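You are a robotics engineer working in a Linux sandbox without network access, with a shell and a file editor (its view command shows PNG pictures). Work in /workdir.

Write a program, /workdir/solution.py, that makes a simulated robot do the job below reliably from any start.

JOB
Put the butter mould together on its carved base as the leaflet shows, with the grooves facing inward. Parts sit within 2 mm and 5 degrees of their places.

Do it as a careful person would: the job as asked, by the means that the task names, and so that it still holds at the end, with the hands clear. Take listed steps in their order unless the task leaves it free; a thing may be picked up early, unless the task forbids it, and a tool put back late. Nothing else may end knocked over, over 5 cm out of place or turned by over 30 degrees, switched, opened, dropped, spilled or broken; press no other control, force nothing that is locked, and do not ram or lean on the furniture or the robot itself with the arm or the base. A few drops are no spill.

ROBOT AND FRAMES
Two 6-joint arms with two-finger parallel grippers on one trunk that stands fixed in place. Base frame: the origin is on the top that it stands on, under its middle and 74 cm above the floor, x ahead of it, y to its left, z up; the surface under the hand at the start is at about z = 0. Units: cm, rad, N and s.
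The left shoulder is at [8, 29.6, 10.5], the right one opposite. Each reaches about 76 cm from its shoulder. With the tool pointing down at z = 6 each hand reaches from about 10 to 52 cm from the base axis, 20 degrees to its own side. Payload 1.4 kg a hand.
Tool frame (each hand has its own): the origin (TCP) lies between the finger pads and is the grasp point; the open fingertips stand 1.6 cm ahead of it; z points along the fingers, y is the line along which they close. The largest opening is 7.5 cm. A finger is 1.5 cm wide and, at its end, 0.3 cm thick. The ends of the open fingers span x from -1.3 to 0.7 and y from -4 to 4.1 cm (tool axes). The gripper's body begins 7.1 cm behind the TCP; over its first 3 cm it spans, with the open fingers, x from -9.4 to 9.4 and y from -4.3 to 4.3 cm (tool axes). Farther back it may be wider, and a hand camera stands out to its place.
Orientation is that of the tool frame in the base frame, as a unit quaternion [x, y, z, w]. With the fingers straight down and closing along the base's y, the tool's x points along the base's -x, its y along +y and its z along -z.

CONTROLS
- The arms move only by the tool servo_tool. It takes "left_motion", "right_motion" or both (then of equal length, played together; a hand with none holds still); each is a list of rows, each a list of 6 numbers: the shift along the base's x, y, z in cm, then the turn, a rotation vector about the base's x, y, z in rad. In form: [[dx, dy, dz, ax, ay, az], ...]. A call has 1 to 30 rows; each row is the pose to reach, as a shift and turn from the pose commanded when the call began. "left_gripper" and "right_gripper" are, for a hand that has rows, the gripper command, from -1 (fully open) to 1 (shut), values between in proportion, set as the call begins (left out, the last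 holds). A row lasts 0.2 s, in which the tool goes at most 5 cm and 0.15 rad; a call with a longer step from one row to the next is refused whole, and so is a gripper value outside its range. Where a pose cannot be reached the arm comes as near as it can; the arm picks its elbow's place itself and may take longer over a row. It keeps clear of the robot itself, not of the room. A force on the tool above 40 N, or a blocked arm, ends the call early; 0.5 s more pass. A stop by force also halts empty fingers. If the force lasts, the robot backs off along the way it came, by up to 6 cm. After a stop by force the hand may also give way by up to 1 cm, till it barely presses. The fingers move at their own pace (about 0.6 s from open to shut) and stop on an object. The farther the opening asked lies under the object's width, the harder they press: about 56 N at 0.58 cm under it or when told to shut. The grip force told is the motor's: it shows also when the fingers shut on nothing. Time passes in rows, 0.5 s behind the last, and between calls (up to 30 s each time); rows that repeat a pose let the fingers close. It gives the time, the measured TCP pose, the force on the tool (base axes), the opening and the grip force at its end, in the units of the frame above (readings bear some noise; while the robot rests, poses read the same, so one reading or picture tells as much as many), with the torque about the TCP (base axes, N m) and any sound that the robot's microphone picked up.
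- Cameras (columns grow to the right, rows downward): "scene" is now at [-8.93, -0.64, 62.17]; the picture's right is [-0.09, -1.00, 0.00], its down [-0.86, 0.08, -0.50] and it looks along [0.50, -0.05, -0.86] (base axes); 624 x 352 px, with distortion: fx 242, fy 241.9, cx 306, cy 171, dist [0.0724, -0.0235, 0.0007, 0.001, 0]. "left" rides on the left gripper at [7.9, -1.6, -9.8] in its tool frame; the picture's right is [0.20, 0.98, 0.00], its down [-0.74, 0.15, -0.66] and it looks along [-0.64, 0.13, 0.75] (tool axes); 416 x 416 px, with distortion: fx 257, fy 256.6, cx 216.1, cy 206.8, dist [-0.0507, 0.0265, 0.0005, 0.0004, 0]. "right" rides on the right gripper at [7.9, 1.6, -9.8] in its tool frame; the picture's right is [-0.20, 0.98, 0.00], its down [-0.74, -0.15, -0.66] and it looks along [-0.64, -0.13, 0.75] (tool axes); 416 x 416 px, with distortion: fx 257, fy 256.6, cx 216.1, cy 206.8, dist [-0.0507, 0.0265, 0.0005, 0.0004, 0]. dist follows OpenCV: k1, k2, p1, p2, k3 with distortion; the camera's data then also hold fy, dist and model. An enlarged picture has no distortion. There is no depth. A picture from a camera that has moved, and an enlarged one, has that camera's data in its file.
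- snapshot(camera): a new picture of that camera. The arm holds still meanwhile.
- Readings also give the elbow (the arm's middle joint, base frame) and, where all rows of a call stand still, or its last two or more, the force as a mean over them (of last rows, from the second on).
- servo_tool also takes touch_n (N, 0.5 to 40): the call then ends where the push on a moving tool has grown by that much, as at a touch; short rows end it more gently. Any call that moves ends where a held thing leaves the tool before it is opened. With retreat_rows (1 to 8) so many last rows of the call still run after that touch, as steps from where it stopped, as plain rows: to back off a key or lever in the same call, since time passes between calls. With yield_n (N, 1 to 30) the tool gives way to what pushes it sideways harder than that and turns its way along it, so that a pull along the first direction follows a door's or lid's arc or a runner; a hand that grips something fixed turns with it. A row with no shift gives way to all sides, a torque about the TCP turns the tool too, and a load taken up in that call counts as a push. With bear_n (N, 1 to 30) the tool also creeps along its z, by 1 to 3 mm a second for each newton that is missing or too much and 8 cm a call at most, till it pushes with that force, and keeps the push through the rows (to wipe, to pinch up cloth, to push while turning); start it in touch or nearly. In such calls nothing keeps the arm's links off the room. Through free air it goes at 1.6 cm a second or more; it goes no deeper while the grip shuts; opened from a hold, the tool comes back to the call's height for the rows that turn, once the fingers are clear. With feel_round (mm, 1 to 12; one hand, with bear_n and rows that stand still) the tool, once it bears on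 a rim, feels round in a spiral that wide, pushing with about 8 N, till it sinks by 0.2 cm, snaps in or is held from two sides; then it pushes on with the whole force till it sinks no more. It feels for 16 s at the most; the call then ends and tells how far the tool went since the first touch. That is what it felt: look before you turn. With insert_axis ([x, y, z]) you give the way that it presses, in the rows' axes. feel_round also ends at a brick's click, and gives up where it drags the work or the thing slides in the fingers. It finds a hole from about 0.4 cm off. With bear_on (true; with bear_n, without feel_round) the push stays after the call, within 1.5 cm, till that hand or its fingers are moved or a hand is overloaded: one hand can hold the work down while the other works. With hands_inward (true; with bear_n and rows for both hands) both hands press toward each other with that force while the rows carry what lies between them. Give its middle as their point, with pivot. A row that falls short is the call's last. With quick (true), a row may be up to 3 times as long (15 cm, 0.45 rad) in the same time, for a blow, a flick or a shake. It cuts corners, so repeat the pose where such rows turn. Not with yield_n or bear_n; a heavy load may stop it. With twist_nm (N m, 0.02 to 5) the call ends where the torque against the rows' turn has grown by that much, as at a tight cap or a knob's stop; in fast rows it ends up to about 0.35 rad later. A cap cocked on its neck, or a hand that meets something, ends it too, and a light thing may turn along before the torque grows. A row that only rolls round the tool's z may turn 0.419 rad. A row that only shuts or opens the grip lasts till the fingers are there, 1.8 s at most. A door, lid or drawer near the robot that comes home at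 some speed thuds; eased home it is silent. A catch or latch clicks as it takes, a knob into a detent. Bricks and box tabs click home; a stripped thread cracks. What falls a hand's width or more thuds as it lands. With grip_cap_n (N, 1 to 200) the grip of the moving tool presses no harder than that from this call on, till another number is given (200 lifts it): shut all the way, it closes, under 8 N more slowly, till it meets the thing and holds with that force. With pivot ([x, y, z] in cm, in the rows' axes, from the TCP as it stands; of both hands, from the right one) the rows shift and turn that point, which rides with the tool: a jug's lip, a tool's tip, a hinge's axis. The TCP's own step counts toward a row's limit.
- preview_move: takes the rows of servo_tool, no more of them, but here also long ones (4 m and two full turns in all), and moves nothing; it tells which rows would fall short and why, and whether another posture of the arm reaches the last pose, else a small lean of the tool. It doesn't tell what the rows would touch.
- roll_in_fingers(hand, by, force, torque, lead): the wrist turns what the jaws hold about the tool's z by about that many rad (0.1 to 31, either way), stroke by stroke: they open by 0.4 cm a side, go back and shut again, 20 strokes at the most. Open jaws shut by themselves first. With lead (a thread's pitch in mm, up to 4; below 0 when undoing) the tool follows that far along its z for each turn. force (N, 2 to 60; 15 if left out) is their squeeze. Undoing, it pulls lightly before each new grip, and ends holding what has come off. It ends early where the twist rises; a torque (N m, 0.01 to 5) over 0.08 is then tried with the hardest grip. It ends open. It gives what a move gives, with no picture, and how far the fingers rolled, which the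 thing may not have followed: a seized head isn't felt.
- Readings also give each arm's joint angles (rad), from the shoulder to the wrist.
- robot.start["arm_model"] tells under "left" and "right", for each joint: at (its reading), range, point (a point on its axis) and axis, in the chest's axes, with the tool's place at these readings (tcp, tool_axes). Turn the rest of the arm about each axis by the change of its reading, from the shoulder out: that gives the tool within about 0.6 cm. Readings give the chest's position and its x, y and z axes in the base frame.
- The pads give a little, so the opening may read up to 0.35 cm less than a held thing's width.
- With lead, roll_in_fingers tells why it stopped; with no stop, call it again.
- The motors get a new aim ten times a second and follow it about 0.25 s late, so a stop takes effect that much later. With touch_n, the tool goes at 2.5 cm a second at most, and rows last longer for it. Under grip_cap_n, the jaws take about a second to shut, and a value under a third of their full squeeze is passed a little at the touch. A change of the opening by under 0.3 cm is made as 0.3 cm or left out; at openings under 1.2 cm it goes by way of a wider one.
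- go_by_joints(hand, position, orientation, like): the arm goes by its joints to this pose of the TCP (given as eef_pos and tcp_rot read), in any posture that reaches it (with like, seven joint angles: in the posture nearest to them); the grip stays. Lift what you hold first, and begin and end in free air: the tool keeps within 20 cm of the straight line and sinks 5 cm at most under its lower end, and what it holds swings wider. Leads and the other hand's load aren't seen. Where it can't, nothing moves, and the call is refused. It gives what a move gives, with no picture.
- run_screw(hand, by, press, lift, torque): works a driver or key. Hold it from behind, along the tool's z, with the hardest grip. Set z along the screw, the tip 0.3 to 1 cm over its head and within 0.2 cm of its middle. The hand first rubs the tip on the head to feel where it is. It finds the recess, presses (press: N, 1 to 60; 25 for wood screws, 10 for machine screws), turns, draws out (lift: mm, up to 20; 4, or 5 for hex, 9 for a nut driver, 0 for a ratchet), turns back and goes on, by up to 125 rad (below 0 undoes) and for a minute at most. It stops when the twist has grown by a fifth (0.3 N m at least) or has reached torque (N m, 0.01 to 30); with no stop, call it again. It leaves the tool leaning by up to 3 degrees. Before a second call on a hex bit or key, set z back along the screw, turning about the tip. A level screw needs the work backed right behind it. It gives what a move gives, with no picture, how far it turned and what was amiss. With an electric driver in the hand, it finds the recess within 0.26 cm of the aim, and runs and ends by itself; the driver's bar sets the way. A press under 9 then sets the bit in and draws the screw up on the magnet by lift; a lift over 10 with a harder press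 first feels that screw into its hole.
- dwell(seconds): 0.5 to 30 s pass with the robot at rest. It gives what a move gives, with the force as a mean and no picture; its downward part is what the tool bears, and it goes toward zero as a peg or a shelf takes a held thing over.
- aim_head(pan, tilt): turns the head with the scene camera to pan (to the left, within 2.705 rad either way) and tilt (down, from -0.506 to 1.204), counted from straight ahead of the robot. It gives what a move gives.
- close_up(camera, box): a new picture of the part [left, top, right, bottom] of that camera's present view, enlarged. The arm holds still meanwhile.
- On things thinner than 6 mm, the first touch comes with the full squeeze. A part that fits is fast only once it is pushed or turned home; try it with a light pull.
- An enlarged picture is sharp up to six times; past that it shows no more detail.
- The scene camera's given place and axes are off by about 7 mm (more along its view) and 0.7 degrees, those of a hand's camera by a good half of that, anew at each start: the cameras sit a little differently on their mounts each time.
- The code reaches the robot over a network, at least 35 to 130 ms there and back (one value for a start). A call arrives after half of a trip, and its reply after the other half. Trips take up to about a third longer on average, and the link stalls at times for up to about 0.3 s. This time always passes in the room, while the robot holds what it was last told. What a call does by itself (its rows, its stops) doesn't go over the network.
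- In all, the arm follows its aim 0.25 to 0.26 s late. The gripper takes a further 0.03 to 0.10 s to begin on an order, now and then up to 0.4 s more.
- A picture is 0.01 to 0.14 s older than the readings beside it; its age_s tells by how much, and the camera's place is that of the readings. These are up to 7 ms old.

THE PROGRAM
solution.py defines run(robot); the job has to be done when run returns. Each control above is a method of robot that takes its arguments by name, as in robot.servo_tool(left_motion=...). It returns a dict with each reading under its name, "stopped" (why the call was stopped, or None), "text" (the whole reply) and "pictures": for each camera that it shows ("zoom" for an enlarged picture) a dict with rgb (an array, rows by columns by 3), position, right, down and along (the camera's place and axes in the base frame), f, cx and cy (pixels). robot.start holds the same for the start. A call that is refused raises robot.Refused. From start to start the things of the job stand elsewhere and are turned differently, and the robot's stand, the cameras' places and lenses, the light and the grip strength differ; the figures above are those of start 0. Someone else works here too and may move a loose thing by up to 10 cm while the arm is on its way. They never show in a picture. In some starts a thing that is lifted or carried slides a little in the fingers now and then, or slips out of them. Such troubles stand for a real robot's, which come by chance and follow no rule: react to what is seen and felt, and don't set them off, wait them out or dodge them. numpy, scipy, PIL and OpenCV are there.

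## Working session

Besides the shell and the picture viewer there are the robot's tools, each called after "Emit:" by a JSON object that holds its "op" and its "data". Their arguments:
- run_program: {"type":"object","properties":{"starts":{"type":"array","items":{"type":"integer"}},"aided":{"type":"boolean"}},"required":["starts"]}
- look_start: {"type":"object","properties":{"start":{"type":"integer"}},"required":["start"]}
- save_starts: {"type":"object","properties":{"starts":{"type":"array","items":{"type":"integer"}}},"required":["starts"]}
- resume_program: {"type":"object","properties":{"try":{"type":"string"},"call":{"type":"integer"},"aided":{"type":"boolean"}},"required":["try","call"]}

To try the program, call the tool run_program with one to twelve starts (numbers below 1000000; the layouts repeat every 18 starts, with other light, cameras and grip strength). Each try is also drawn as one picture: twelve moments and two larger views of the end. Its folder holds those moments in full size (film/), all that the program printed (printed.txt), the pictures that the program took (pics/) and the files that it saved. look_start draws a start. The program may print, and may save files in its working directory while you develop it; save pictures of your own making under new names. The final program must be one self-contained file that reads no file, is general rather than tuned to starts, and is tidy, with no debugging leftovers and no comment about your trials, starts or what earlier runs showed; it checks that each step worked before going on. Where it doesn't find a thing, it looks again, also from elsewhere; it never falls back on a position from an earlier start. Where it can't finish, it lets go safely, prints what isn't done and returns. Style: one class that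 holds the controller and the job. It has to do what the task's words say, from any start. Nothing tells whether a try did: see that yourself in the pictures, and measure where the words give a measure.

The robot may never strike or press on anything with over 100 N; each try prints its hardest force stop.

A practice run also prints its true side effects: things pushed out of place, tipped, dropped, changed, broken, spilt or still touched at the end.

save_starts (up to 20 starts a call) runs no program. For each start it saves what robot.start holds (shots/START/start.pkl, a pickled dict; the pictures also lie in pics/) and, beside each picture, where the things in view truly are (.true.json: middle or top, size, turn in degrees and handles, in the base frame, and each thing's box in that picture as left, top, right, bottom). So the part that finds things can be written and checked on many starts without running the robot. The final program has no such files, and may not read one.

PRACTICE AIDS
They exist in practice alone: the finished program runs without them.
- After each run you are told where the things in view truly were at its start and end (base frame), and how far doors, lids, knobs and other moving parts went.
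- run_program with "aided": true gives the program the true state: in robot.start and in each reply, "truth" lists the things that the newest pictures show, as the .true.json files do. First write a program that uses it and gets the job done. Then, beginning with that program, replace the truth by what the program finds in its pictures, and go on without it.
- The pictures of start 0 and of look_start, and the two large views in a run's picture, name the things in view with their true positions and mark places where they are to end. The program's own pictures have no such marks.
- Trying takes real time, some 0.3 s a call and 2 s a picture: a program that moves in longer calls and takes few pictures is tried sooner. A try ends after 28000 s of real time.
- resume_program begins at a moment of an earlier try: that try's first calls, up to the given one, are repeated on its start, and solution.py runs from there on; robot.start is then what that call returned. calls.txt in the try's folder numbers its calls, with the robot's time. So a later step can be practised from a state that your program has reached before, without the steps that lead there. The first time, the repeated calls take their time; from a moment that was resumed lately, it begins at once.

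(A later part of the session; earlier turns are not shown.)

```bash
cd /workdir && wc -l src/*.py && cat src/b_shapes.py src/f_parts.py
```

```text
    84 src/a_math.py
    60 src/b_shapes.py
   347 src/c_vision.py
   123 src/d_arm.py
    76 src/e_room.py
   149 src/f_parts.py
    47 src/g_hand.py
    91 src/h_grips.py
   210 src/m_core.py
   180 src/n_survey.py
   209 src/o_plan.py
   202 src/p_look.py
   326 src/q_job.py
  2104 total


# ---------------------------------------------------------------- shapes

def mirrored(boxes, axis):
    """The boxes (x0, x1, y0, y1, z0, z1) together with their mirror images along the axis."""
    flipped = [list(box) for box in boxes]
    for box in flipped:
        box[2 * axis:2 * axis + 2] = -box[2 * axis + 1], -box[2 * axis]
    return boxes + flipped


def creases(boxes):
    """The straight edges of a union of boxes, as pairs of end points."""
    cuts = [np.unique(boxes[:, :, axis].round(4)) for axis in range(3)]
    middles = np.stack(np.meshgrid(*[(c[1:] + c[:-1]) / 2 for c in cuts], indexing="ij"), -1)[..., None, :]
    filled = np.pad(((middles > boxes[:, 0]) & (middles < boxes[:, 1])).all(-1).any(-1), 1)
    edges = []
    for a, b, c in ((0, 1, 2), (1, 2, 0), (2, 0, 1)):
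        cells = filled.transpose(a, b, c).astype(int)
        code = cells[:, :-1, :-1] + 2 * cells[:, 1:, :-1] + 4 * cells[:, :-1, 1:] + 8 * cells[:, 1:, 1:]
        code[np.isin(code, (3, 5, 10, 12, 15))] = 0
        for j, k in zip(*np.nonzero(code.any(0))):
            ends = np.flatnonzero(np.diff(code[:, j, k]))
            for i0, i1 in zip(ends, ends[1:]):
                if code[i0 + 1, j, k]:
                    edge = np.zeros((2, 3))
                    edge[:, a], edge[:, b], edge[:, c] = (cuts[a][i0], cuts[a][i1]), cuts[b][j], cuts[c][k]
                    edges.append(edge)
    return np.array(edges)


def corners(box):
    return np.array(list(itertools.product(*box.T)))


def shape(boxes, posts=()):
    """A solid of boxes and upright round posts (radius, z0, z1)."""
    sharp = np.array(boxes, float).reshape(-1, 3, 2).transpose(0, 2, 1)
    solid = np.array(list(sharp) + [[(-r, -r, z0), (r, r, z1)] for r, z0, z1 in posts])
    ring = np.array([turn(Z * a) @ X for a in np.arange(10) * np.pi / 5])
    hulls = [corners(box) for box in sharp]
    hulls += [np.r_[ring * r + Z * z0, ring * r + Z * z1] for r, z0, z1 in posts]
    bounds = np.array([solid[:, 0].min(0), solid[:, 1].max(0)])
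    return Record(boxes=solid, sharp=len(sharp), edges=creases(sharp), hulls=hulls, bounds=bounds)


def block(frame, *boxes):
    return Record(pose=frame, shape=shape(boxes))


SHAPES = {
    "base": shape([(-9.8, 9.8, -6.4, 6.4, 0, 1.4), (-9.8, 9.8, -2.92, 2.92, 0, 2.2)]
                  + mirrored([(-9.8, 9.8, 4.48, 6.4, 0, 2.2)], 1) + mirrored([(8.08, 9.8, -6.4, 6.4, 0, 2.2)], 0)),
    "side": shape([(-8, 8, -0.7, 0.18, 0, 5.8), (-6.8, 6.8, -0.7, 0.18, 0, 6.2), (-5.32, 5.32, -0.7, 0.7, 0, 6.2)]
                  + mirrored([(6.28, 6.8, -0.7, 0.7, 0, 6.2), (6.28, 8, -0.7, 0.7, 0, 5.8)], 0)),
    "board": shape([(-0.4, 0.4, -3.45, 3.45, 0, 5.4)]),
    "tie": shape([(-0.55, 0.55, -4.85, 4.85, 1.55, 2.6)] + mirrored([(-0.55, 0.55, 4.46, 4.85, 0, 2.6)], 1)),
    "plunger": shape([(-5.32, 5.32, -2.92, 2.92, 0, 1.25)], [(0.9, 1.25, 5.6), (1.5, 5.6, 8.4)]),
}


# ---------------------------------------------------------------- finding parts

RESTS = {"base": [(0, 0, 0)],
         "side": [(0, 0, 0), (90, 0, 0), (-90, 0, 0)],
         "board": [(0, 0, 0), (0, 90, 0), (90, 0, 0)],
         "tie": [(0, 0, 0), (0, 90, 0), (0, 180, 0), (90, 0, 0)],
         "plunger": [(0, 0, 0), (101, 0, 0), (0, 118, 0)]}
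ON_END = [(0, 90, 0), (0, -90, 0)]
HALF_TURN = flat_pose(0, 0, 0, np.pi)
TIE_BAR = Z * 2.075
GROOVE = np.array([[(5.8, y, 6.2), (4.9, y, 6.2), (5.8, -0.3, 6.2)] for y in (0.36, 0.52)]
                  + [[(x, 0.7, z) for x in (5.8, 4.9, 6.6)] for z in np.arange(1.5, 6)])


def vertices(kind):
    return np.concatenate(SHAPES[kind].hulls)


def middle_of(part):
    return carry(part.pose, part.shape.bounds.mean(0))


def on_table(kind, rotation, place):
    """The pose in which the part stands on the table, so turned, with its middle over the place."""
    middle = rotation @ SHAPES[kind].bounds.mean(0)
    return pose((place[0] - middle[0], place[1] - middle[1], -(vertices(kind) @ rotation[2]).min()), rotation)


def new_part(kind, frame):
    """rest is the pose expected on the table, or on the base if the part stands there; in_hand is that in the tool."""
    return Record(kind=kind, shape=SHAPES[kind], pose=frame, rest=frame, on_base=False, seat=None, in_hand=None,
                  tries=0, proofs=0)


def loaded_base(riders):
    """The shape of the base with these parts in their seats."""
    boxes = [np.sort(carry(part.seat, box), 0) for part in riders for box in part.shape.boxes[:part.shape.sharp]]
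    return shape(np.array(list(SHAPES["base"].boxes) + boxes).transpose(0, 2, 1)) if riders else SHAPES["base"]


def levelled(frame, rest):
    """The rotation of the rest pose, turned about the vertical to match the frame."""
    return turn(Z * gap(frame, rest)[5]) @ rest[:3, :3]


def table_link(part, shift, angle, rise=0.02):
    return link(part, None, part.rest, (shift, shift, rise, 0.004, 0.004, angle), part.shape.bounds.mean(0))


def wood_left(view, known):
    """Where the picture shows wood or brass that the known things don't account for."""
    covered = cv2.dilate(silhouette(view, known), np.ones((5, 5))) > 0
    return cv2.morphologyEx(((view.wood > 0.5) & ~covered).astype(np.uint8), cv2.MORPH_OPEN, np.ones((2, 2)))


def mismatch(view, part, known):
    """The area round the part, in square cm, over which its silhouette and the picture's wood or brass differ."""
    own, scale = silhouette(view, [part]), view.focal[0] / project(view, middle_of(part))[1]
    others = cv2.dilate(silhouette(view, [other for other in known if other is not part]), np.ones((7, 7)))
    near = (cv2.dilate(own, np.ones((int(4 * scale) | 1,) * 2)) > 0) & (others == 0) & ~view.grey
    extra = view.wood * (cv2.dilate(own, np.ones((3, 3))) == 0)
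    lacking = (1 - view.wood) * cv2.erode(own, np.ones((3, 3)))
    return (extra + lacking)[near].sum() / scale ** 2


def groove_shades(view, side, known):
    """How much darker than the wood beside them a side's grooves are seen: as it is posed, and if turned round."""
    shades, origin, others = [], eye(view)[:3, 3], [other for other in known if other is not side]
    for frame in (side.pose, side.pose @ HALF_TURN):
        probes = carry(frame, np.r_[GROOVE, GROOVE * (-1, 1, 1)])
        lines, (pixels, depth) = probes - origin, project(view, probes)
        free = cast(origin, lines.reshape(-1, 3), others + [Record(pose=frame, shape=side.shape)], 0.01)[0] > 0.995
        light, _, wood, grey = cv2.split(cv2.remap(view.layers, pixels.astype(np.float32), None, cv2.INTER_LINEAR))
        shown = (free.reshape(-1, 3) & in_frame(view, pixels, 2) & (depth > 2)).all(1)
        shown &= ((wood > 0.5) & (grey < 0.1) & (np.linalg.norm(pixels - pixels[:, :1], axis=2) > 3))[:, 1:].all(1)
        contrast = np.log((light[:, 1:].min(1) + 0.002) / (light[:, 0] + 0.002))
        shades.append((np.clip(contrast[shown], 0, 0.8) - 0.2).sum())
    return np.array(shades)


def patches(view, mask, least_area):
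    """The patches of the mask that cover at least that many square cm; scale is in pixels per cm."""
    joined = cv2.morphologyEx(mask.astype(np.uint8), cv2.MORPH_CLOSE, np.ones((5, 5)))
    count, labels, stats, middles = cv2.connectedComponentsWithStats(joined)
    out = []
    for label in range(1, count):
        left, top, width, height, area = stats[label]
        place = ground_point(view, middles[label], 2)
        scale = view.focal[0] / max(project(view, place)[1], 1)
        if area > least_area * scale ** 2:
            out.append(Record(place=place, box=np.array([left, top, left + width, top + height]), scale=scale,
                              mask=labels == label))
    return out


def guesses(view, patch, kind, solid, rest, known):
    """The two poses in which a part of this kind, resting that way, covers the patch best."""
    scale = min(1.0, 5 / patch.scale)
    size = tuple(np.round(view.size * scale).astype(int))
    bare = np.where((silhouette(view, known) > 0) | view.grey, 0, 1 - view.wood)
    layers = cv2.resize(np.dstack([patch.mask, bare]).astype(np.float32), size, interpolation=cv2.INTER_AREA)
    left, top, right, bottom = (patch.box * scale).astype(int) + (0, 0, 80, 80)
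    layers = np.pad(layers, ((40, 40), (40, 40), (0, 0)))[top:bottom, left:right]
    found = []
    for yaw in np.arange(0, 180 if solid is SHAPES[kind] and rest == (0, 0, 0) else 360, 7.5):
        part = Record(shape=solid, pose=on_table(kind, turn(Z * yaw * DEG) @ turn(np.array(rest) * DEG), patch.place))
        mask = silhouette(view, [part], scale)
        x, y, width, height = cv2.boundingRect(mask)
        if not width or width + 4 > layers.shape[1] or height + 4 > layers.shape[0]:
            continue
        mask = np.pad(mask[y:y + height, x:x + width], 2)
        ring = cv2.dilate(mask, np.ones((5, 5))) - mask
        pattern = np.dstack([mask / mask.sum(), 0.5 * ring / ring.sum() - mask / mask.sum()]).astype(np.float32)
        _, score, _, corner = cv2.minMaxLoc(cv2.matchTemplate(layers, pattern, cv2.TM_CCORR))
        shift = (np.add(corner, (left - 38, top - 38)) - (x, y)) / scale
        middle = middle_of(part)
        place = ground_point(view, project(view, middle)[0] + shift, middle[2])
        found.append((score, yaw, on_table(kind, part.pose[:3, :3], place)))
    found = sorted((entry for entry in found if entry[0] > 0.5), key=lambda entry: -entry[0])
    others = [entry for entry in found if 20 < (entry[1] - found[0][1]) % 180 < 160 and entry[0] > 0.85 * found[0][0]]
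    return [entry[2] for entry in found[:1] + others[:1]]


def spot(view, patch, sought, rests, known):
    """The part whose edges and outline match the patch best, or None. sought gives the shape of each kind."""
    best, most = None, 3.0
    unexplained = ~view.grey & (silhouette(view, known) == 0)
    for kind, rest in [(kind, rest) for kind in sought for rest in rests[kind]]:
        flips = (0, np.pi) if kind == "side" or sought[kind] is not SHAPES[kind] else (0,)
        for frame, angle in itertools.product(guesses(view, patch, kind, sought[kind], rest, known), flips):
            middle = carry(frame, sought[kind].bounds.mean(0))
            part = new_part(kind, swing(middle, Z * angle) @ frame)
            part.shape = sought[kind]
            result = fit([view], known + [part], [table_link(part, 1, 0.2, 0.6)], (8, 5, 3, 2), 4)
            seen, part.share = support(result, [part])
            inside = (cv2.erode(silhouette(view, [part]), np.ones((3, 3))) > 0) & unexplained
            if not inside.any() or part.share < 0.5:
                continue
            brass = np.median((view.yellow - view.red)[inside]) > 0
            covered = (5 * view.wood[inside] - 4).sum() / patch.scale ** 2
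            merit = seen * (part.share - 0.5) * 4 / patch.scale + covered / 2
            merit *= (1.0 if rest == (0, 0, 0) else 0.85) * (1.0 if brass == (kind == "tie") else 0.5)
            if merit > most:
                place = ground_point(view, project(view, middle_of(part))[0], middle[2])
                part.pose = part.rest = on_table(kind, levelled(part.pose, part.rest), place)
                best, most = part, merit
    return best
```

```bash
cd /workdir && cat src/q_job.py
```

```text
    # ------------------------------------------------------------ handling

    def aims(self, arm, tools):
        """The joint angles to command for the tool poses, with the arm's sag made up for."""
        angles = self.angles_for(arm, tools) + arm.sag
        if leeway(angles).min() < -0.05:
            raise RuntimeError(f"out of the {arm.name} arm's reach")
        return angles

    def play(self, arm, angles):
        """Plays small steps of the joints, after a move to the first posture if that is farther off."""
        angles, sag = np.clip(angles, LOW, HIGH), arm.sag
        if norm((angles[0] - posture(arm.home, arm.aim)) * np.maximum(SWEEP, 30)) > 2.5:
            self.drive(arm, angles[0], 1.0)
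        arm.sag = sag
        self.command(arm, chain(arm.home, angles)[:, 6])

    def glide(self, arm, goal, pace=1.0):
        """Moves the tool to the goal in a straight line."""
        start = self.tool(arm)
        step = gap(goal, start)
        count = min(int(max(norm(step[:3]), norm(step[3:]) * 20) / pace) + 2, 30)
        self.play(arm, self.aims(arm, np.array([blend(start, goal, (k + 1) / count) for k in range(count)])))

    def settle(self, arm, goal, size=1.0, free=False):
        """Works the joints to and fro round the goal, less and less, so that their friction lets them come to it."""
        angles = self.aims(arm, goal)
        self.play(arm, [angles + size * SHAKE * (1 - k / 8) * (-1) ** k for k in range(8) for _ in range(2)] + [angles])
        if free:
            arm.sag = 0.35 * arm.sag + 0.65 * np.clip(angles - self.angles(arm), -0.02, 0.02)

    def above(self, arm, tool):
        return self.tool(arm)[2, 3] - tool[2, 3]

    def lift(self, arm, height):
        """Raises the hand straight up, as far as the arm allows."""
        tools = np.array([lifted(self.tool(arm), h) for h in np.linspace(0, height, 8)])
        within = np.cumprod(leeway(self.angles_for(arm, tools) + arm.sag) > 0.005).sum()
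        if within > 1:
            self.glide(arm, tools[within - 1])

    def approach(self, arm, part, tool, opening):
        """Brings the hand over the tool pose and looks at the part from there."""
        self.park(self.other(arm))
        self.rise(arm)
        self.set_opening(arm, max(opening, 5))
        self.travel(arm, self.raised(arm, tool, part))
        self.watch()
        self.look(arm, part)

    def hover(self, arm, part, tool, opening):
        self.set_opening(arm, opening)
        self.travel(arm, self.angles_for(arm, backed_off(tool, HOVER)), 1.0, 0.0, 2.0)
        self.look(arm, part)

    def slide(self, part):
        """Pushes a loose part over the table to a handier place, where it has to be found anew."""
        pushes = [push for arm in self.arms for push in self.ways_to_slide(arm, part) if push.cost < np.inf]
        if not pushes:
            return
        push = min(pushes, key=lambda push: push.cost + self.chance.uniform(0, 1))
        arm, in_part = push.arm, inverse(part.pose) @ push.tool
        self.approach(arm, part, push.tool, 0)
        self.hover(arm, part, part.pose @ in_part, 0)
        start = part.pose @ in_part
        self.settle(arm, lifted(start, 2), free=True)
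        self.forget(part)
        for distance, height in ((0, -0.4), (1, -0.7), (SLIDE + 0.8, -0.8), (SLIDE - 0.8, 0)):
            self.glide(arm, pose(push.way * distance + Z * height) @ start, 0.4)
            self.trace('pushed', arm, pose(push.way * distance) @ start)
        self.lift(arm, 4)

    def choose_grip(self, part, seats, arms, margin):
        """The plan for taking the part. If no grip can reach it where it lies, it is slid to another place."""
        choice = self.plan(part, seats, arms, margin)
        if choice.cost < np.inf:
            self.last_grip = choice
            return choice
        loose = part.kind != "base" and not part.on_base
        if loose and all(self.ways_to_take(arm, part, margin).costs.min() == np.inf for arm in arms):
            self.slide(part)
        raise RuntimeError(f"no way to take the {part.kind} from where it was")

    def take(self, part, seats):
        choice = self.choose_grip(part, seats, self.arms, 0.07)
        arm = choice.arm
        self.approach(arm, part, choice.tool, choice.opening)
        choice = self.choose_grip(part, seats, [arm], 0.04)
        in_part = inverse(part.pose) @ choice.tool
        self.hover(arm, part, choice.tool, choice.opening)
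        self.glide(arm, backed_off(part.pose @ in_part, HOVER - 1))
        self.glide(arm, part.pose @ in_part)
        self.settle(arm, part.pose @ in_part)
        self.trace('at grip', arm, part.pose @ in_part)
        self.set_opening(arm, 0)
        if abs(self.width(arm) - choice.width + 0.1) > 0.35:
            self.set_opening(arm, choice.opening)
            raise RuntimeError(f"the fingers missed the {part.kind}")
        height = DEPTHS[part.kind] + 1 if part.on_base else 2
        arm.load, part.width, part.in_hand = part, choice.width, inverse(choice.grip)
        part.on_base, part.seat, part.tries = False, None, 0
        self.lift(arm, height)
        return arm

    def trace(self, *_):
        pass

    def release(self, arm, spare):
        part, arm.load = arm.load, None
        part.in_hand = None
        self.set_opening(arm, min(part.width + spare, opening_for(part.width)))
        self.glide(arm, backed_off(self.tool(arm), HOVER))

    def put_down(self, arm, place):
        part = arm.load
        self.travel(arm, self.raised(arm, place @ inverse(part.in_hand)))
        self.watch()
        self.look(arm, part)
        self.travel(arm, self.angles_for(arm, lifted(place, 2.5) @ inverse(part.in_hand)), 1.0, 0.0, 2.0)
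        self.look(arm, part)
        self.lower(arm, place)
        self.look(arm, part)

    def let_go(self, arm):
        """Sets the load down on free table, by the arm's readings alone."""
        part, places = arm.load, self.resting_places(arm.load)
        place = places[self.rest_costs(arm, places, present_grip(part), 0.02).argmin()]
        self.rise(arm)
        self.travel(arm, self.raised(arm, place @ inverse(part.in_hand)))
        self.lower(arm, place)

    def lower(self, arm, place):
        """Sets the load on the table from close by. Once a side has been stood on end, it is also sought that way."""
        part = arm.load
        if part.kind == "side" and abs(place[2, 0]) > 0.9:
            self.rests["side"] = RESTS["side"] + ON_END
        self.glide(arm, lifted(place, 2) @ inverse(part.in_hand))
        for depth in (0.3, 0.8, 1.3):
            goal = lifted(place, -depth) @ inverse(part.in_hand)
            self.glide(arm, goal, 0.5)
            if self.above(arm, goal) > 0.4:
                break
        self.trace('put down', arm, place @ inverse(part.in_hand))
        part.pose = part.rest = on_table(part.kind, place[:3, :3], middle_of(part))
        self.release(arm, SPARE)

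    def rim_offset(self, goal):
        """Once both sides stand: how far their upper rim is seen off its true place, beside the goal."""
        sides = [side for side in self.named("side") if side.seat is not None]
        spots = [np.array([goal[0, 3], side.seat[1, 3], RIM]) for side in sides]
        offsets = [carry(side.rest @ inverse(side.seat), spot) - spot for side, spot in zip(sides, spots)]
        return np.mean(offsets, 0) * (1, 1, 0) if len(sides) == 2 else 0 * Z

    def insert(self, arm, seat, goal):
        """Sets the load into the seat, unless it proves to be held badly for that.

        A tie comes down a little outside its seat and slides in against the sides' steps.
        """
        part, base, depth = arm.load, self.base(), DEPTHS[arm.load.kind]
        outward = X * np.sign(goal[0, 3]) * 0.4 * (part.kind == "tie")

        def tool_at(height, shift=outward):
            return base.pose @ pose(shift + Z * height) @ goal @ inverse(part.in_hand)

        self.travel(arm, self.raised(arm, tool_at(depth + 1.2), base))
        self.watch()
        self.look(arm, base)
        self.travel(arm, self.angles_for(arm, tool_at(depth + 1.2)), 0.8, 0.0, 2.0)
        self.settle(arm, tool_at(depth + 1.2), free=True)
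        self.look(arm, base)
        if self.seat_costs(arm, part, [goal], present_grip(part), 0.02).min() == np.inf:
            return
        for attempt in range(5):
            shift = outward + self.chance.normal(0, 0.03 * attempt, 3) * (1, 1, 0)
            self.settle(arm, tool_at(depth + 0.45, shift + self.rim_offset(goal)), free=True)
            self.look(arm, base)
            self.trace('hover seen', arm, tool_at(depth + 0.45, shift + self.rim_offset(goal)))
            mouth = tool_at(depth, shift + self.rim_offset(goal))
            if self.enter(arm, mouth) and self.push_home(arm, seat, tool_at, outward):
                break
            self.lift(arm, -self.above(arm, tool_at(depth + 0.8)))
        else:
            raise RuntimeError(f"the {part.kind} does not go in")
        part.on_base, part.seat, part.rest, part.pose = True, seat, goal, base.pose @ goal
        self.release(arm, 0.75)
        part.proofs += self.check_seat(part, self.look(arm, part, 0))

    def enter(self, arm, mouth):
        """Works the load down past the tool pose in which it meets the seat's mouth. Tells whether it went in."""
        angles = self.aims(arm, np.array([lifted(mouth, height) for height in np.linspace(0.4, -0.7, 20)]))
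        self.play(arm, np.r_[angles + SHAKE * 0.8 * (-1) ** (np.arange(20)[:, None] // 2), angles[-1:]])
        self.trace('entered', arm, lifted(mouth, -0.7))
        if self.above(arm, mouth) > -0.3:
            self.settle(arm, lifted(mouth, -0.7), 1.5)
            self.trace('wiggled', arm, lifted(mouth, -0.7))
        return self.above(arm, mouth) < -0.3

    def push_home(self, arm, seat, tool_at, outward):
        """Lowers a load that has entered its seat, as long as it follows. Tells whether the pictures show it there."""
        depth = DEPTHS[arm.load.kind]
        for height in np.linspace(depth - 0.7, -0.1, int(depth / 1.5) + 2)[1:]:
            self.glide(arm, tool_at(height), 0.4)
            if self.above(arm, tool_at(height)) > 1.2:
                return False
        for push in (0.4, 0.8):
            if outward.any() or push > 0.4:
                self.settle(arm, tool_at(-0.4 * push, -push * outward), 0.8)
            self.look(arm, self.base())
            self.trace('down seen', arm, tool_at(0, 0 * X))
            seen = inverse(self.base().pose) @ arm.load.pose
            error = misfit(arm.load.kind, seen, seat)
            if error < 2.5 if depth > 2 else error < 0.5 + push and seen[2, 3] - seat[2, 3] < 0.4:
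                return True
        return False

    # ------------------------------------------------------------ the job

    def free_seats(self, kind):
        return [seat for seat in SEATS[kind] if not any(part.seat is seat for part in self.parts)]

    def next_kind(self):
        return next((kind for kind in SEATS if self.free_seats(kind)), None)

    def choose(self, kind):
        """The next part to take, and the seats that it may go to. Parts of later steps come off the base first."""
        for later in itertools.takewhile(lambda other: other != kind, reversed(SEATS)):
            for part in self.named(later):
                if part.on_base:
                    return part, SEATS[later]
        loose, seats = [part for part in self.named(kind) if part.seat is None], self.free_seats(kind)
        if len(loose) == 1 or any(part.on_base for part in loose):
            return max(loose, key=lambda part: part.on_base), seats
        costs = np.minimum([[self.plan(part, [seat], self.arms, 0.07).cost for seat in seats] for part in loose], 100)
        index, seat = np.unravel_index((costs + 0.9 * costs[::-1, ::-1]).argmin(), (2, 2))
        return loose[index], [seats[seat]]

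    def advance(self, kind):
        """Brings one part to its seat, or to a place on the table where it can be taken better."""
        arm = next((arm for arm in self.arms if arm.load is not None), None)
        if arm is None:
            part, seats = self.choose(kind)
            arm = self.take(part, seats)
        else:
            part, seats = arm.load, self.free_seats(arm.load.kind)
            part.tries += 1
        choice = self.plan(part, seats, [arm], 0.02, part.kind == kind and part.tries < 2)
        if choice.cost == np.inf:
            raise RuntimeError(f"no way to bring the {part.kind} to its place")
        self.rise(arm)
        if choice.seat is None:
            self.put_down(arm, choice.goal)
        else:
            self.insert(arm, choice.seat, choice.goal)

    def move_base(self):
        place = self.handier_place() if self.base_moves < 3 else None
        if place is not None:
            self.base_moves += 1
            arm = self.take(self.base(), [inverse(self.base().pose) @ place])
            self.lower(arm, place)
            self.look(arm, self.base())

    def withdraw(self):
        """Draws both hands up out of the work."""
        for arm in self.arms:
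            if arm.load is not None and arm.load.kind == "base":
                self.lower(arm, arm.load.rest)
            elif self.room_now(arm, self.angles(arm)[None])[0] < 1:
                self.lift(arm, 3 if arm.load is None else DEPTHS[arm.load.kind] + 1)
            if arm.stopped:
                self.edge_away(arm)

    def clear_away(self, arm):
        if arm.load is not None:
            self.let_go(arm)
        self.park(arm)

    def start_afresh(self):
        """Empties the hands, and forgets the loose parts and the arms' corrections."""
        for arm in self.arms:
            self.clear_away(arm)
            arm.lost = True
        self.parts = [part for part in self.parts if part.kind == "base" or part.on_base]

    def note_setback(self, trouble):
        """Tells whether the same trouble keeps coming back at the same step of the job."""
        self.report(trouble)
        self.failed_grips += [self.last_grip] if self.last_grip else []
        self.last_grip = None
        self.setbacks.append((str(trouble).split(":")[0], sum(part.seat is not None for part in self.parts)))
        return self.setbacks.count(self.setbacks[-1]) % 3 == 0

    def give_up(self):
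        """Sets down what the hands hold, draws them back and tells what is left to do."""
        for arm in self.arms * 3:
            try:
                self.withdraw()
                self.clear_away(arm)
            except self.troubles as trouble:
                self.report(trouble)
        left = [f"{len(self.free_seats(kind))} x {kind}" for kind in SEATS if self.free_seats(kind)]
        print("Not done: " + (", ".join(left) or "the last check"))

    def build(self):
        stuck = False
        for _ in range(ROUNDS):
            try:
                self.withdraw()
                if stuck:
                    self.start_afresh()
                stuck = False
                self.survey()
                if self.next_kind() is None:
                    print("The butter mould is put together.")
                    return
                self.move_base()
                for _ in range(20):
                    if self.next_kind() is not None:
                        self.advance(self.next_kind())
            except self.troubles as trouble:
                stuck = self.note_setback(trouble)
        self.give_up()

    def report(self, trouble):
        print(trouble)
```

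```bash
cd /workdir && cat src/p_look.py
```

```text
    # ------------------------------------------------------------ the hand cameras

    def come_to_rest(self, arm):
        """A stretched arm sways for some seconds after a move."""
        for _ in range(8 if self.angles(arm)[2] < STRETCHED else 0):
            before = self.read_pose(arm.name)
            self.readings = self.robot.dwell(seconds=0.8)
            if norm(gap(self.read_pose(arm.name), before)) < 0.03:
                break

    def hand_view(self, arm):
        self.come_to_rest(arm)
        picture = self.robot.snapshot(camera=arm.name)["pictures"][arm.name]
        if arm.mount_fit < 0.7 and arm.load is None:
            self.calibrate(arm, picture)
        arm.tint = table_tint(picture["rgb"], arm.tint)
        hand = Record(pose=self.tool(arm))
        fingers = Record(pose=hand.pose, shape=hand_shape(self.width(arm)))
        return veil(make_view(picture, hand, arm.mount, arm.tint), [fingers], only=True)

    def scene_close(self, things):
        points = np.concatenate([carry(thing.pose, corners(thing.shape.bounds + [-Z, 3 * Z])) for thing in things])
        spots = project(self.head.wide, points)[0]
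        return self.zoom(self.zoom_box(np.r_[spots.min(0), spots.max(0)], 5))

    def sensitivity(self, arm):
        """How the tool moves with the arm's root and with each joint's bias."""
        frames = self.frames(arm)
        place = frames[6, :3, 3]
        joints = [np.r_[np.cross(frame[:3, axis], place - frame[:3, 3]), frame[:3, axis]]
                  for frame, axis in zip(frames, AXES)]
        return np.c_[lever(place - arm.root[:3, 3]), np.transpose(joints)]

    def correct(self, arm, tool, covariance):
        """Shares the gap between the arm's model and the tool as seen among the root and the joints."""
        slope = self.sensitivity(arm)
        expected = slope @ arm.doubt @ slope.T
        gain = arm.doubt @ slope.T @ np.linalg.inv(expected)
        for _ in range(3):
            step = gain @ gap(tool, self.tool(arm))
            arm.root, arm.bias = nudge(arm.root, step[:6]), arm.bias + step[6:]
        arm.doubt = arm.doubt - gain @ (expected - covariance) @ gain.T

    def part_link(self, part, hand=None):
        if part.in_hand is not None:
            spin = 0.05 if part.kind == "plunger" else 0.008
            pads = carry(inverse(part.in_hand), PAD)
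            return link(part, hand, part.in_hand, (0.25, 0.05, 0.25, 0.008, 0.04, spin), pads)
        if part.on_base:
            return link(part, self.base(), part.rest, (0.08, 0.08, 0.05, 0.015, 0.015, 0.015))
        return table_link(part, 0.15 if part.kind == "base" else 0.3, 0.01 if part.kind == "base" else 0.03)

    def accept(self, hand=None):
        """Takes the fitted poses as what is expected from now on."""
        for part in self.parts:
            if part.in_hand is not None:
                part.in_hand = part.in_hand if hand is None else inverse(hand.pose) @ part.pose
            elif part.on_base:
                part.rest = inverse(self.base().pose) @ part.pose
            else:
                part.rest = on_table(part.kind, levelled(part.pose, part.rest), middle_of(part))

    def fit_hand(self, views, bond, reaches):
        links = [bond] + [self.part_link(part, bond.child) for part in self.parts]
        return fit(views, self.parts, links + [self.head_link()] * (len(views) - 1), reaches)

    def lock_on(self, arm, views, subject):
        """Fits the hand to the parts that stand in its view; first from where it should be, then from farther off.

        A side's long edges fit anywhere along it, so a loose one is also tried farther on and farther back.
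        """
        hand, slope = views[0].carrier, self.sensitivity(arm)
        spread = slope @ arm.doubt @ slope.T
        blur = np.sqrt(np.trace(spread[:3, :3]) / 15 ** 2 + np.trace(spread[3:, 3:]))
        bodies, held = self.parts + [hand, self.head], [arm.load] * (arm.load is not None)
        sides = [subject] * (subject.kind == "side" and not subject.on_base and not held)
        bond = link(hand, None, hand.pose, spread)
        outcomes = [Record(merit=-np.inf, result=None, poses=[body.pose for body in bodies])]

        def restore(outcome):
            for body, frame in zip(bodies, outcome.poses):
                body.pose = frame
            return outcome.result

        def attempt(reaches):
            result = self.fit_hand(views, bond, reaches)
            seen, share = support(result, self.standing(), views[:1])
            self.note(arm, result, sweep)
            if bond.strain >= 5 or share <= 0.5 and seen >= 30:
                return False
            merit = seen * (share - 0.4) + sum(10 * groove_shades(views[0], side, self.parts).max() for side in sides)
            outcomes.append(Record(merit=merit, result=result, poses=[body.pose for body in bodies]))
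            return share > 0.72 or seen < 15

        for sweep in (0, 2 * blur + 0.05, 2 * blur + 0.15)[int(blur > 0.035):]:
            restore(outcomes[0])
            if sweep:
                turn_to_match(views[0], self.standing(), held, sweep)
                for part in held:
                    part.pose = hand.pose @ part.in_hand
            if attempt((14, 9, 5, 3, 2) if sweep else (7, 4, 2.5, 2)):
                break
        best = max(outcomes, key=lambda outcome: outcome.merit)
        for side, slide in itertools.product(sides, (1.3, -1.3)):
            restore(best)
            hand.pose = pose(side.pose[:3, 0] * slide) @ hand.pose
            attempt((9, 5, 3, 2))
        return restore(max(outcomes, key=lambda outcome: outcome.merit))

    def refind_load(self, arm, views, result):
        """Seeks a load that may have slid or swung in the fingers. The fit stays unless another is clearly better."""
        part, hand, fitted = arm.load, views[0].carrier, arm.load.pose
        shifts, angles = ((0, 0), (0, 0.8), (0.8, 0.3), (-0.8, 0.3)), (0, 0.12, -0.12, 0.28, -0.28, 0.5, -0.5)
        trials = [hand.pose @ pose((x, 0, z)) @ swing(PAD, Y * angle) @ part.in_hand
                  for x, z in shifts for angle in angles]
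        share = refind(views, self.parts, part, trials, np.repeat([0.4, 0.1], 3), carry(inverse(part.in_hand), PAD))[1]
        if share < support(result, [part])[1] + 0.07:
            part.pose = fitted
            return result
        part.in_hand = inverse(hand.pose) @ part.pose
        return self.fit_hand(views, result.links[0], (4, 2.5, 2))

    def check_roll(self, tie, view):
        """A tie's bar looks alike from all sides. Its legs, seen along the bar, tell whether it has rolled over."""
        fitted, errors = tie.pose, []
        rolls = [swing(TIE_BAR, Y * angle * DEG) for angle in (0, 90, 180, 270)]
        for roll in rolls:
            refind([view], self.parts, tie, [fitted @ roll], np.repeat([0.4, 0.03], 3), TIE_BAR)
            errors.append(mismatch(view, tie, self.parts))
        tie.pose = fitted
        if min(errors) < min(errors[0] - 0.7, 3):
            rolled = on_table("tie", (tie.rest @ rolls[np.argmin(errors)])[:3, :3], (0, 0))
            bar, pixel = carry(rolled, TIE_BAR), project(self.head.wide, carry(tie.rest, TIE_BAR))[0]
            tie.pose = tie.rest = pose(ground_point(self.head.wide, pixel, bar[2]) - bar) @ rolled
            raise RuntimeError("a tie has rolled over")

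    def check_grooves(self, views):
        """While the grooves are empty: corrects the sides that show them on the other face, and gives those sides."""
        empty = not any(board.on_base for board in self.named("board"))
        wrong = [side for side in self.named("side")
                 if empty and sum(groove_shades(view, side, self.parts) @ (1, -1) for view in views) < -1.5]
        for side in wrong:
            side.pose, side.rest, side.seat = side.pose @ HALF_TURN, side.rest @ HALF_TURN, None
            side.in_hand = None if side.in_hand is None else side.in_hand @ HALF_TURN
        return wrong

    def look(self, arm, subject, least_share=0.45):
        """Measures the hand and its load against the parts. The subject must be seen where it is expected."""
        moved = min(norm(self.angles(arm) - arm.looked_from), 1.0)
        arm.doubt = arm.doubt + np.diag(np.repeat([0.03 + 0.1 * moved, 0.0005, 0.002 + 0.005 * moved], [3, 3, 6]) ** 2)
        arm.looked_from = self.angles(arm)
        views = [self.hand_view(arm)]
        if subject.on_base or arm.load and subject is self.base():
            views.append(self.scene_close([self.base(), arm.load or subject]))
        result = self.lock_on(arm, views, subject)
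        if subject.kind == "tie" and not subject.on_base and arm.load is None:
            self.check_roll(subject, views[0])
        if result and arm.load and (doubted(result, arm.load, 0.7) or doubted(result, arm.load, 0.6, views[1:])):
            result = self.refind_load(arm, views, result)
            self.note(arm, result, -1)
        if result is None or doubted(result, subject, least_share):
            arm.lost = True
            raise RuntimeError(f"the {arm.name} hand does not see the parts where they were")
        self.correct(arm, views[0].carrier.pose, result.covariance[:6, :6])
        self.accept(views[0].carrier)
        if self.check_grooves(views):
            raise RuntimeError("a side has its grooves on the other face")
        if arm.load is not None and doubted(result, arm.load, 0.4):
            raise RuntimeError(f"cannot tell how the {arm.load.kind} sits in the fingers")
        return views

    def note(self, *_):
        pass

    def measure_seat(self, part, views):
        """Fits a part that stands on the base, beginning at its seat. Gives its support."""
        middle = part.shape.bounds.mean(0)
        place = self.base().pose @ nearest(part.kind, part.seat, part.rest)
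        axis = X if part.kind == "side" else Y
        trials = [lifted(place @ swing(middle, axis * angle), rise) for rise in (0, 0.4) for angle in (0, 0.35, -0.35)]
        spread = (0.2, 0.2, 0.2, 0.025, 0.025, 0.08)
        for tried in (trials[:1], trials):
            seen, share = refind(views, self.parts, part, tried, spread, middle, (5, 3, 2, 2))
            part.rest = inverse(self.base().pose) @ part.pose
            self.trace_seat(part, seen, share)
            if share > CLEAN_FIT[part.kind] and misfit(part.kind, part.rest, part.seat) < 1:
                break
        return seen, share

    def check_seat(self, part, views):
        """A part keeps its seat only if the pictures show it there. Tells whether they show that clearly."""
        seen, share = self.measure_seat(part, views)
        if seen > 15 and share < 0.55:
            self.forget(part)
            raise RuntimeError(f"the {part.kind} is not in its place")
        if seen > 15 and misfit(part.kind, part.rest, part.seat) > 1:
            part.seat = None
        return part.seat is not None and share > CLEAN_FIT[part.kind]

    def trace_seat(self, *_):
        pass
```

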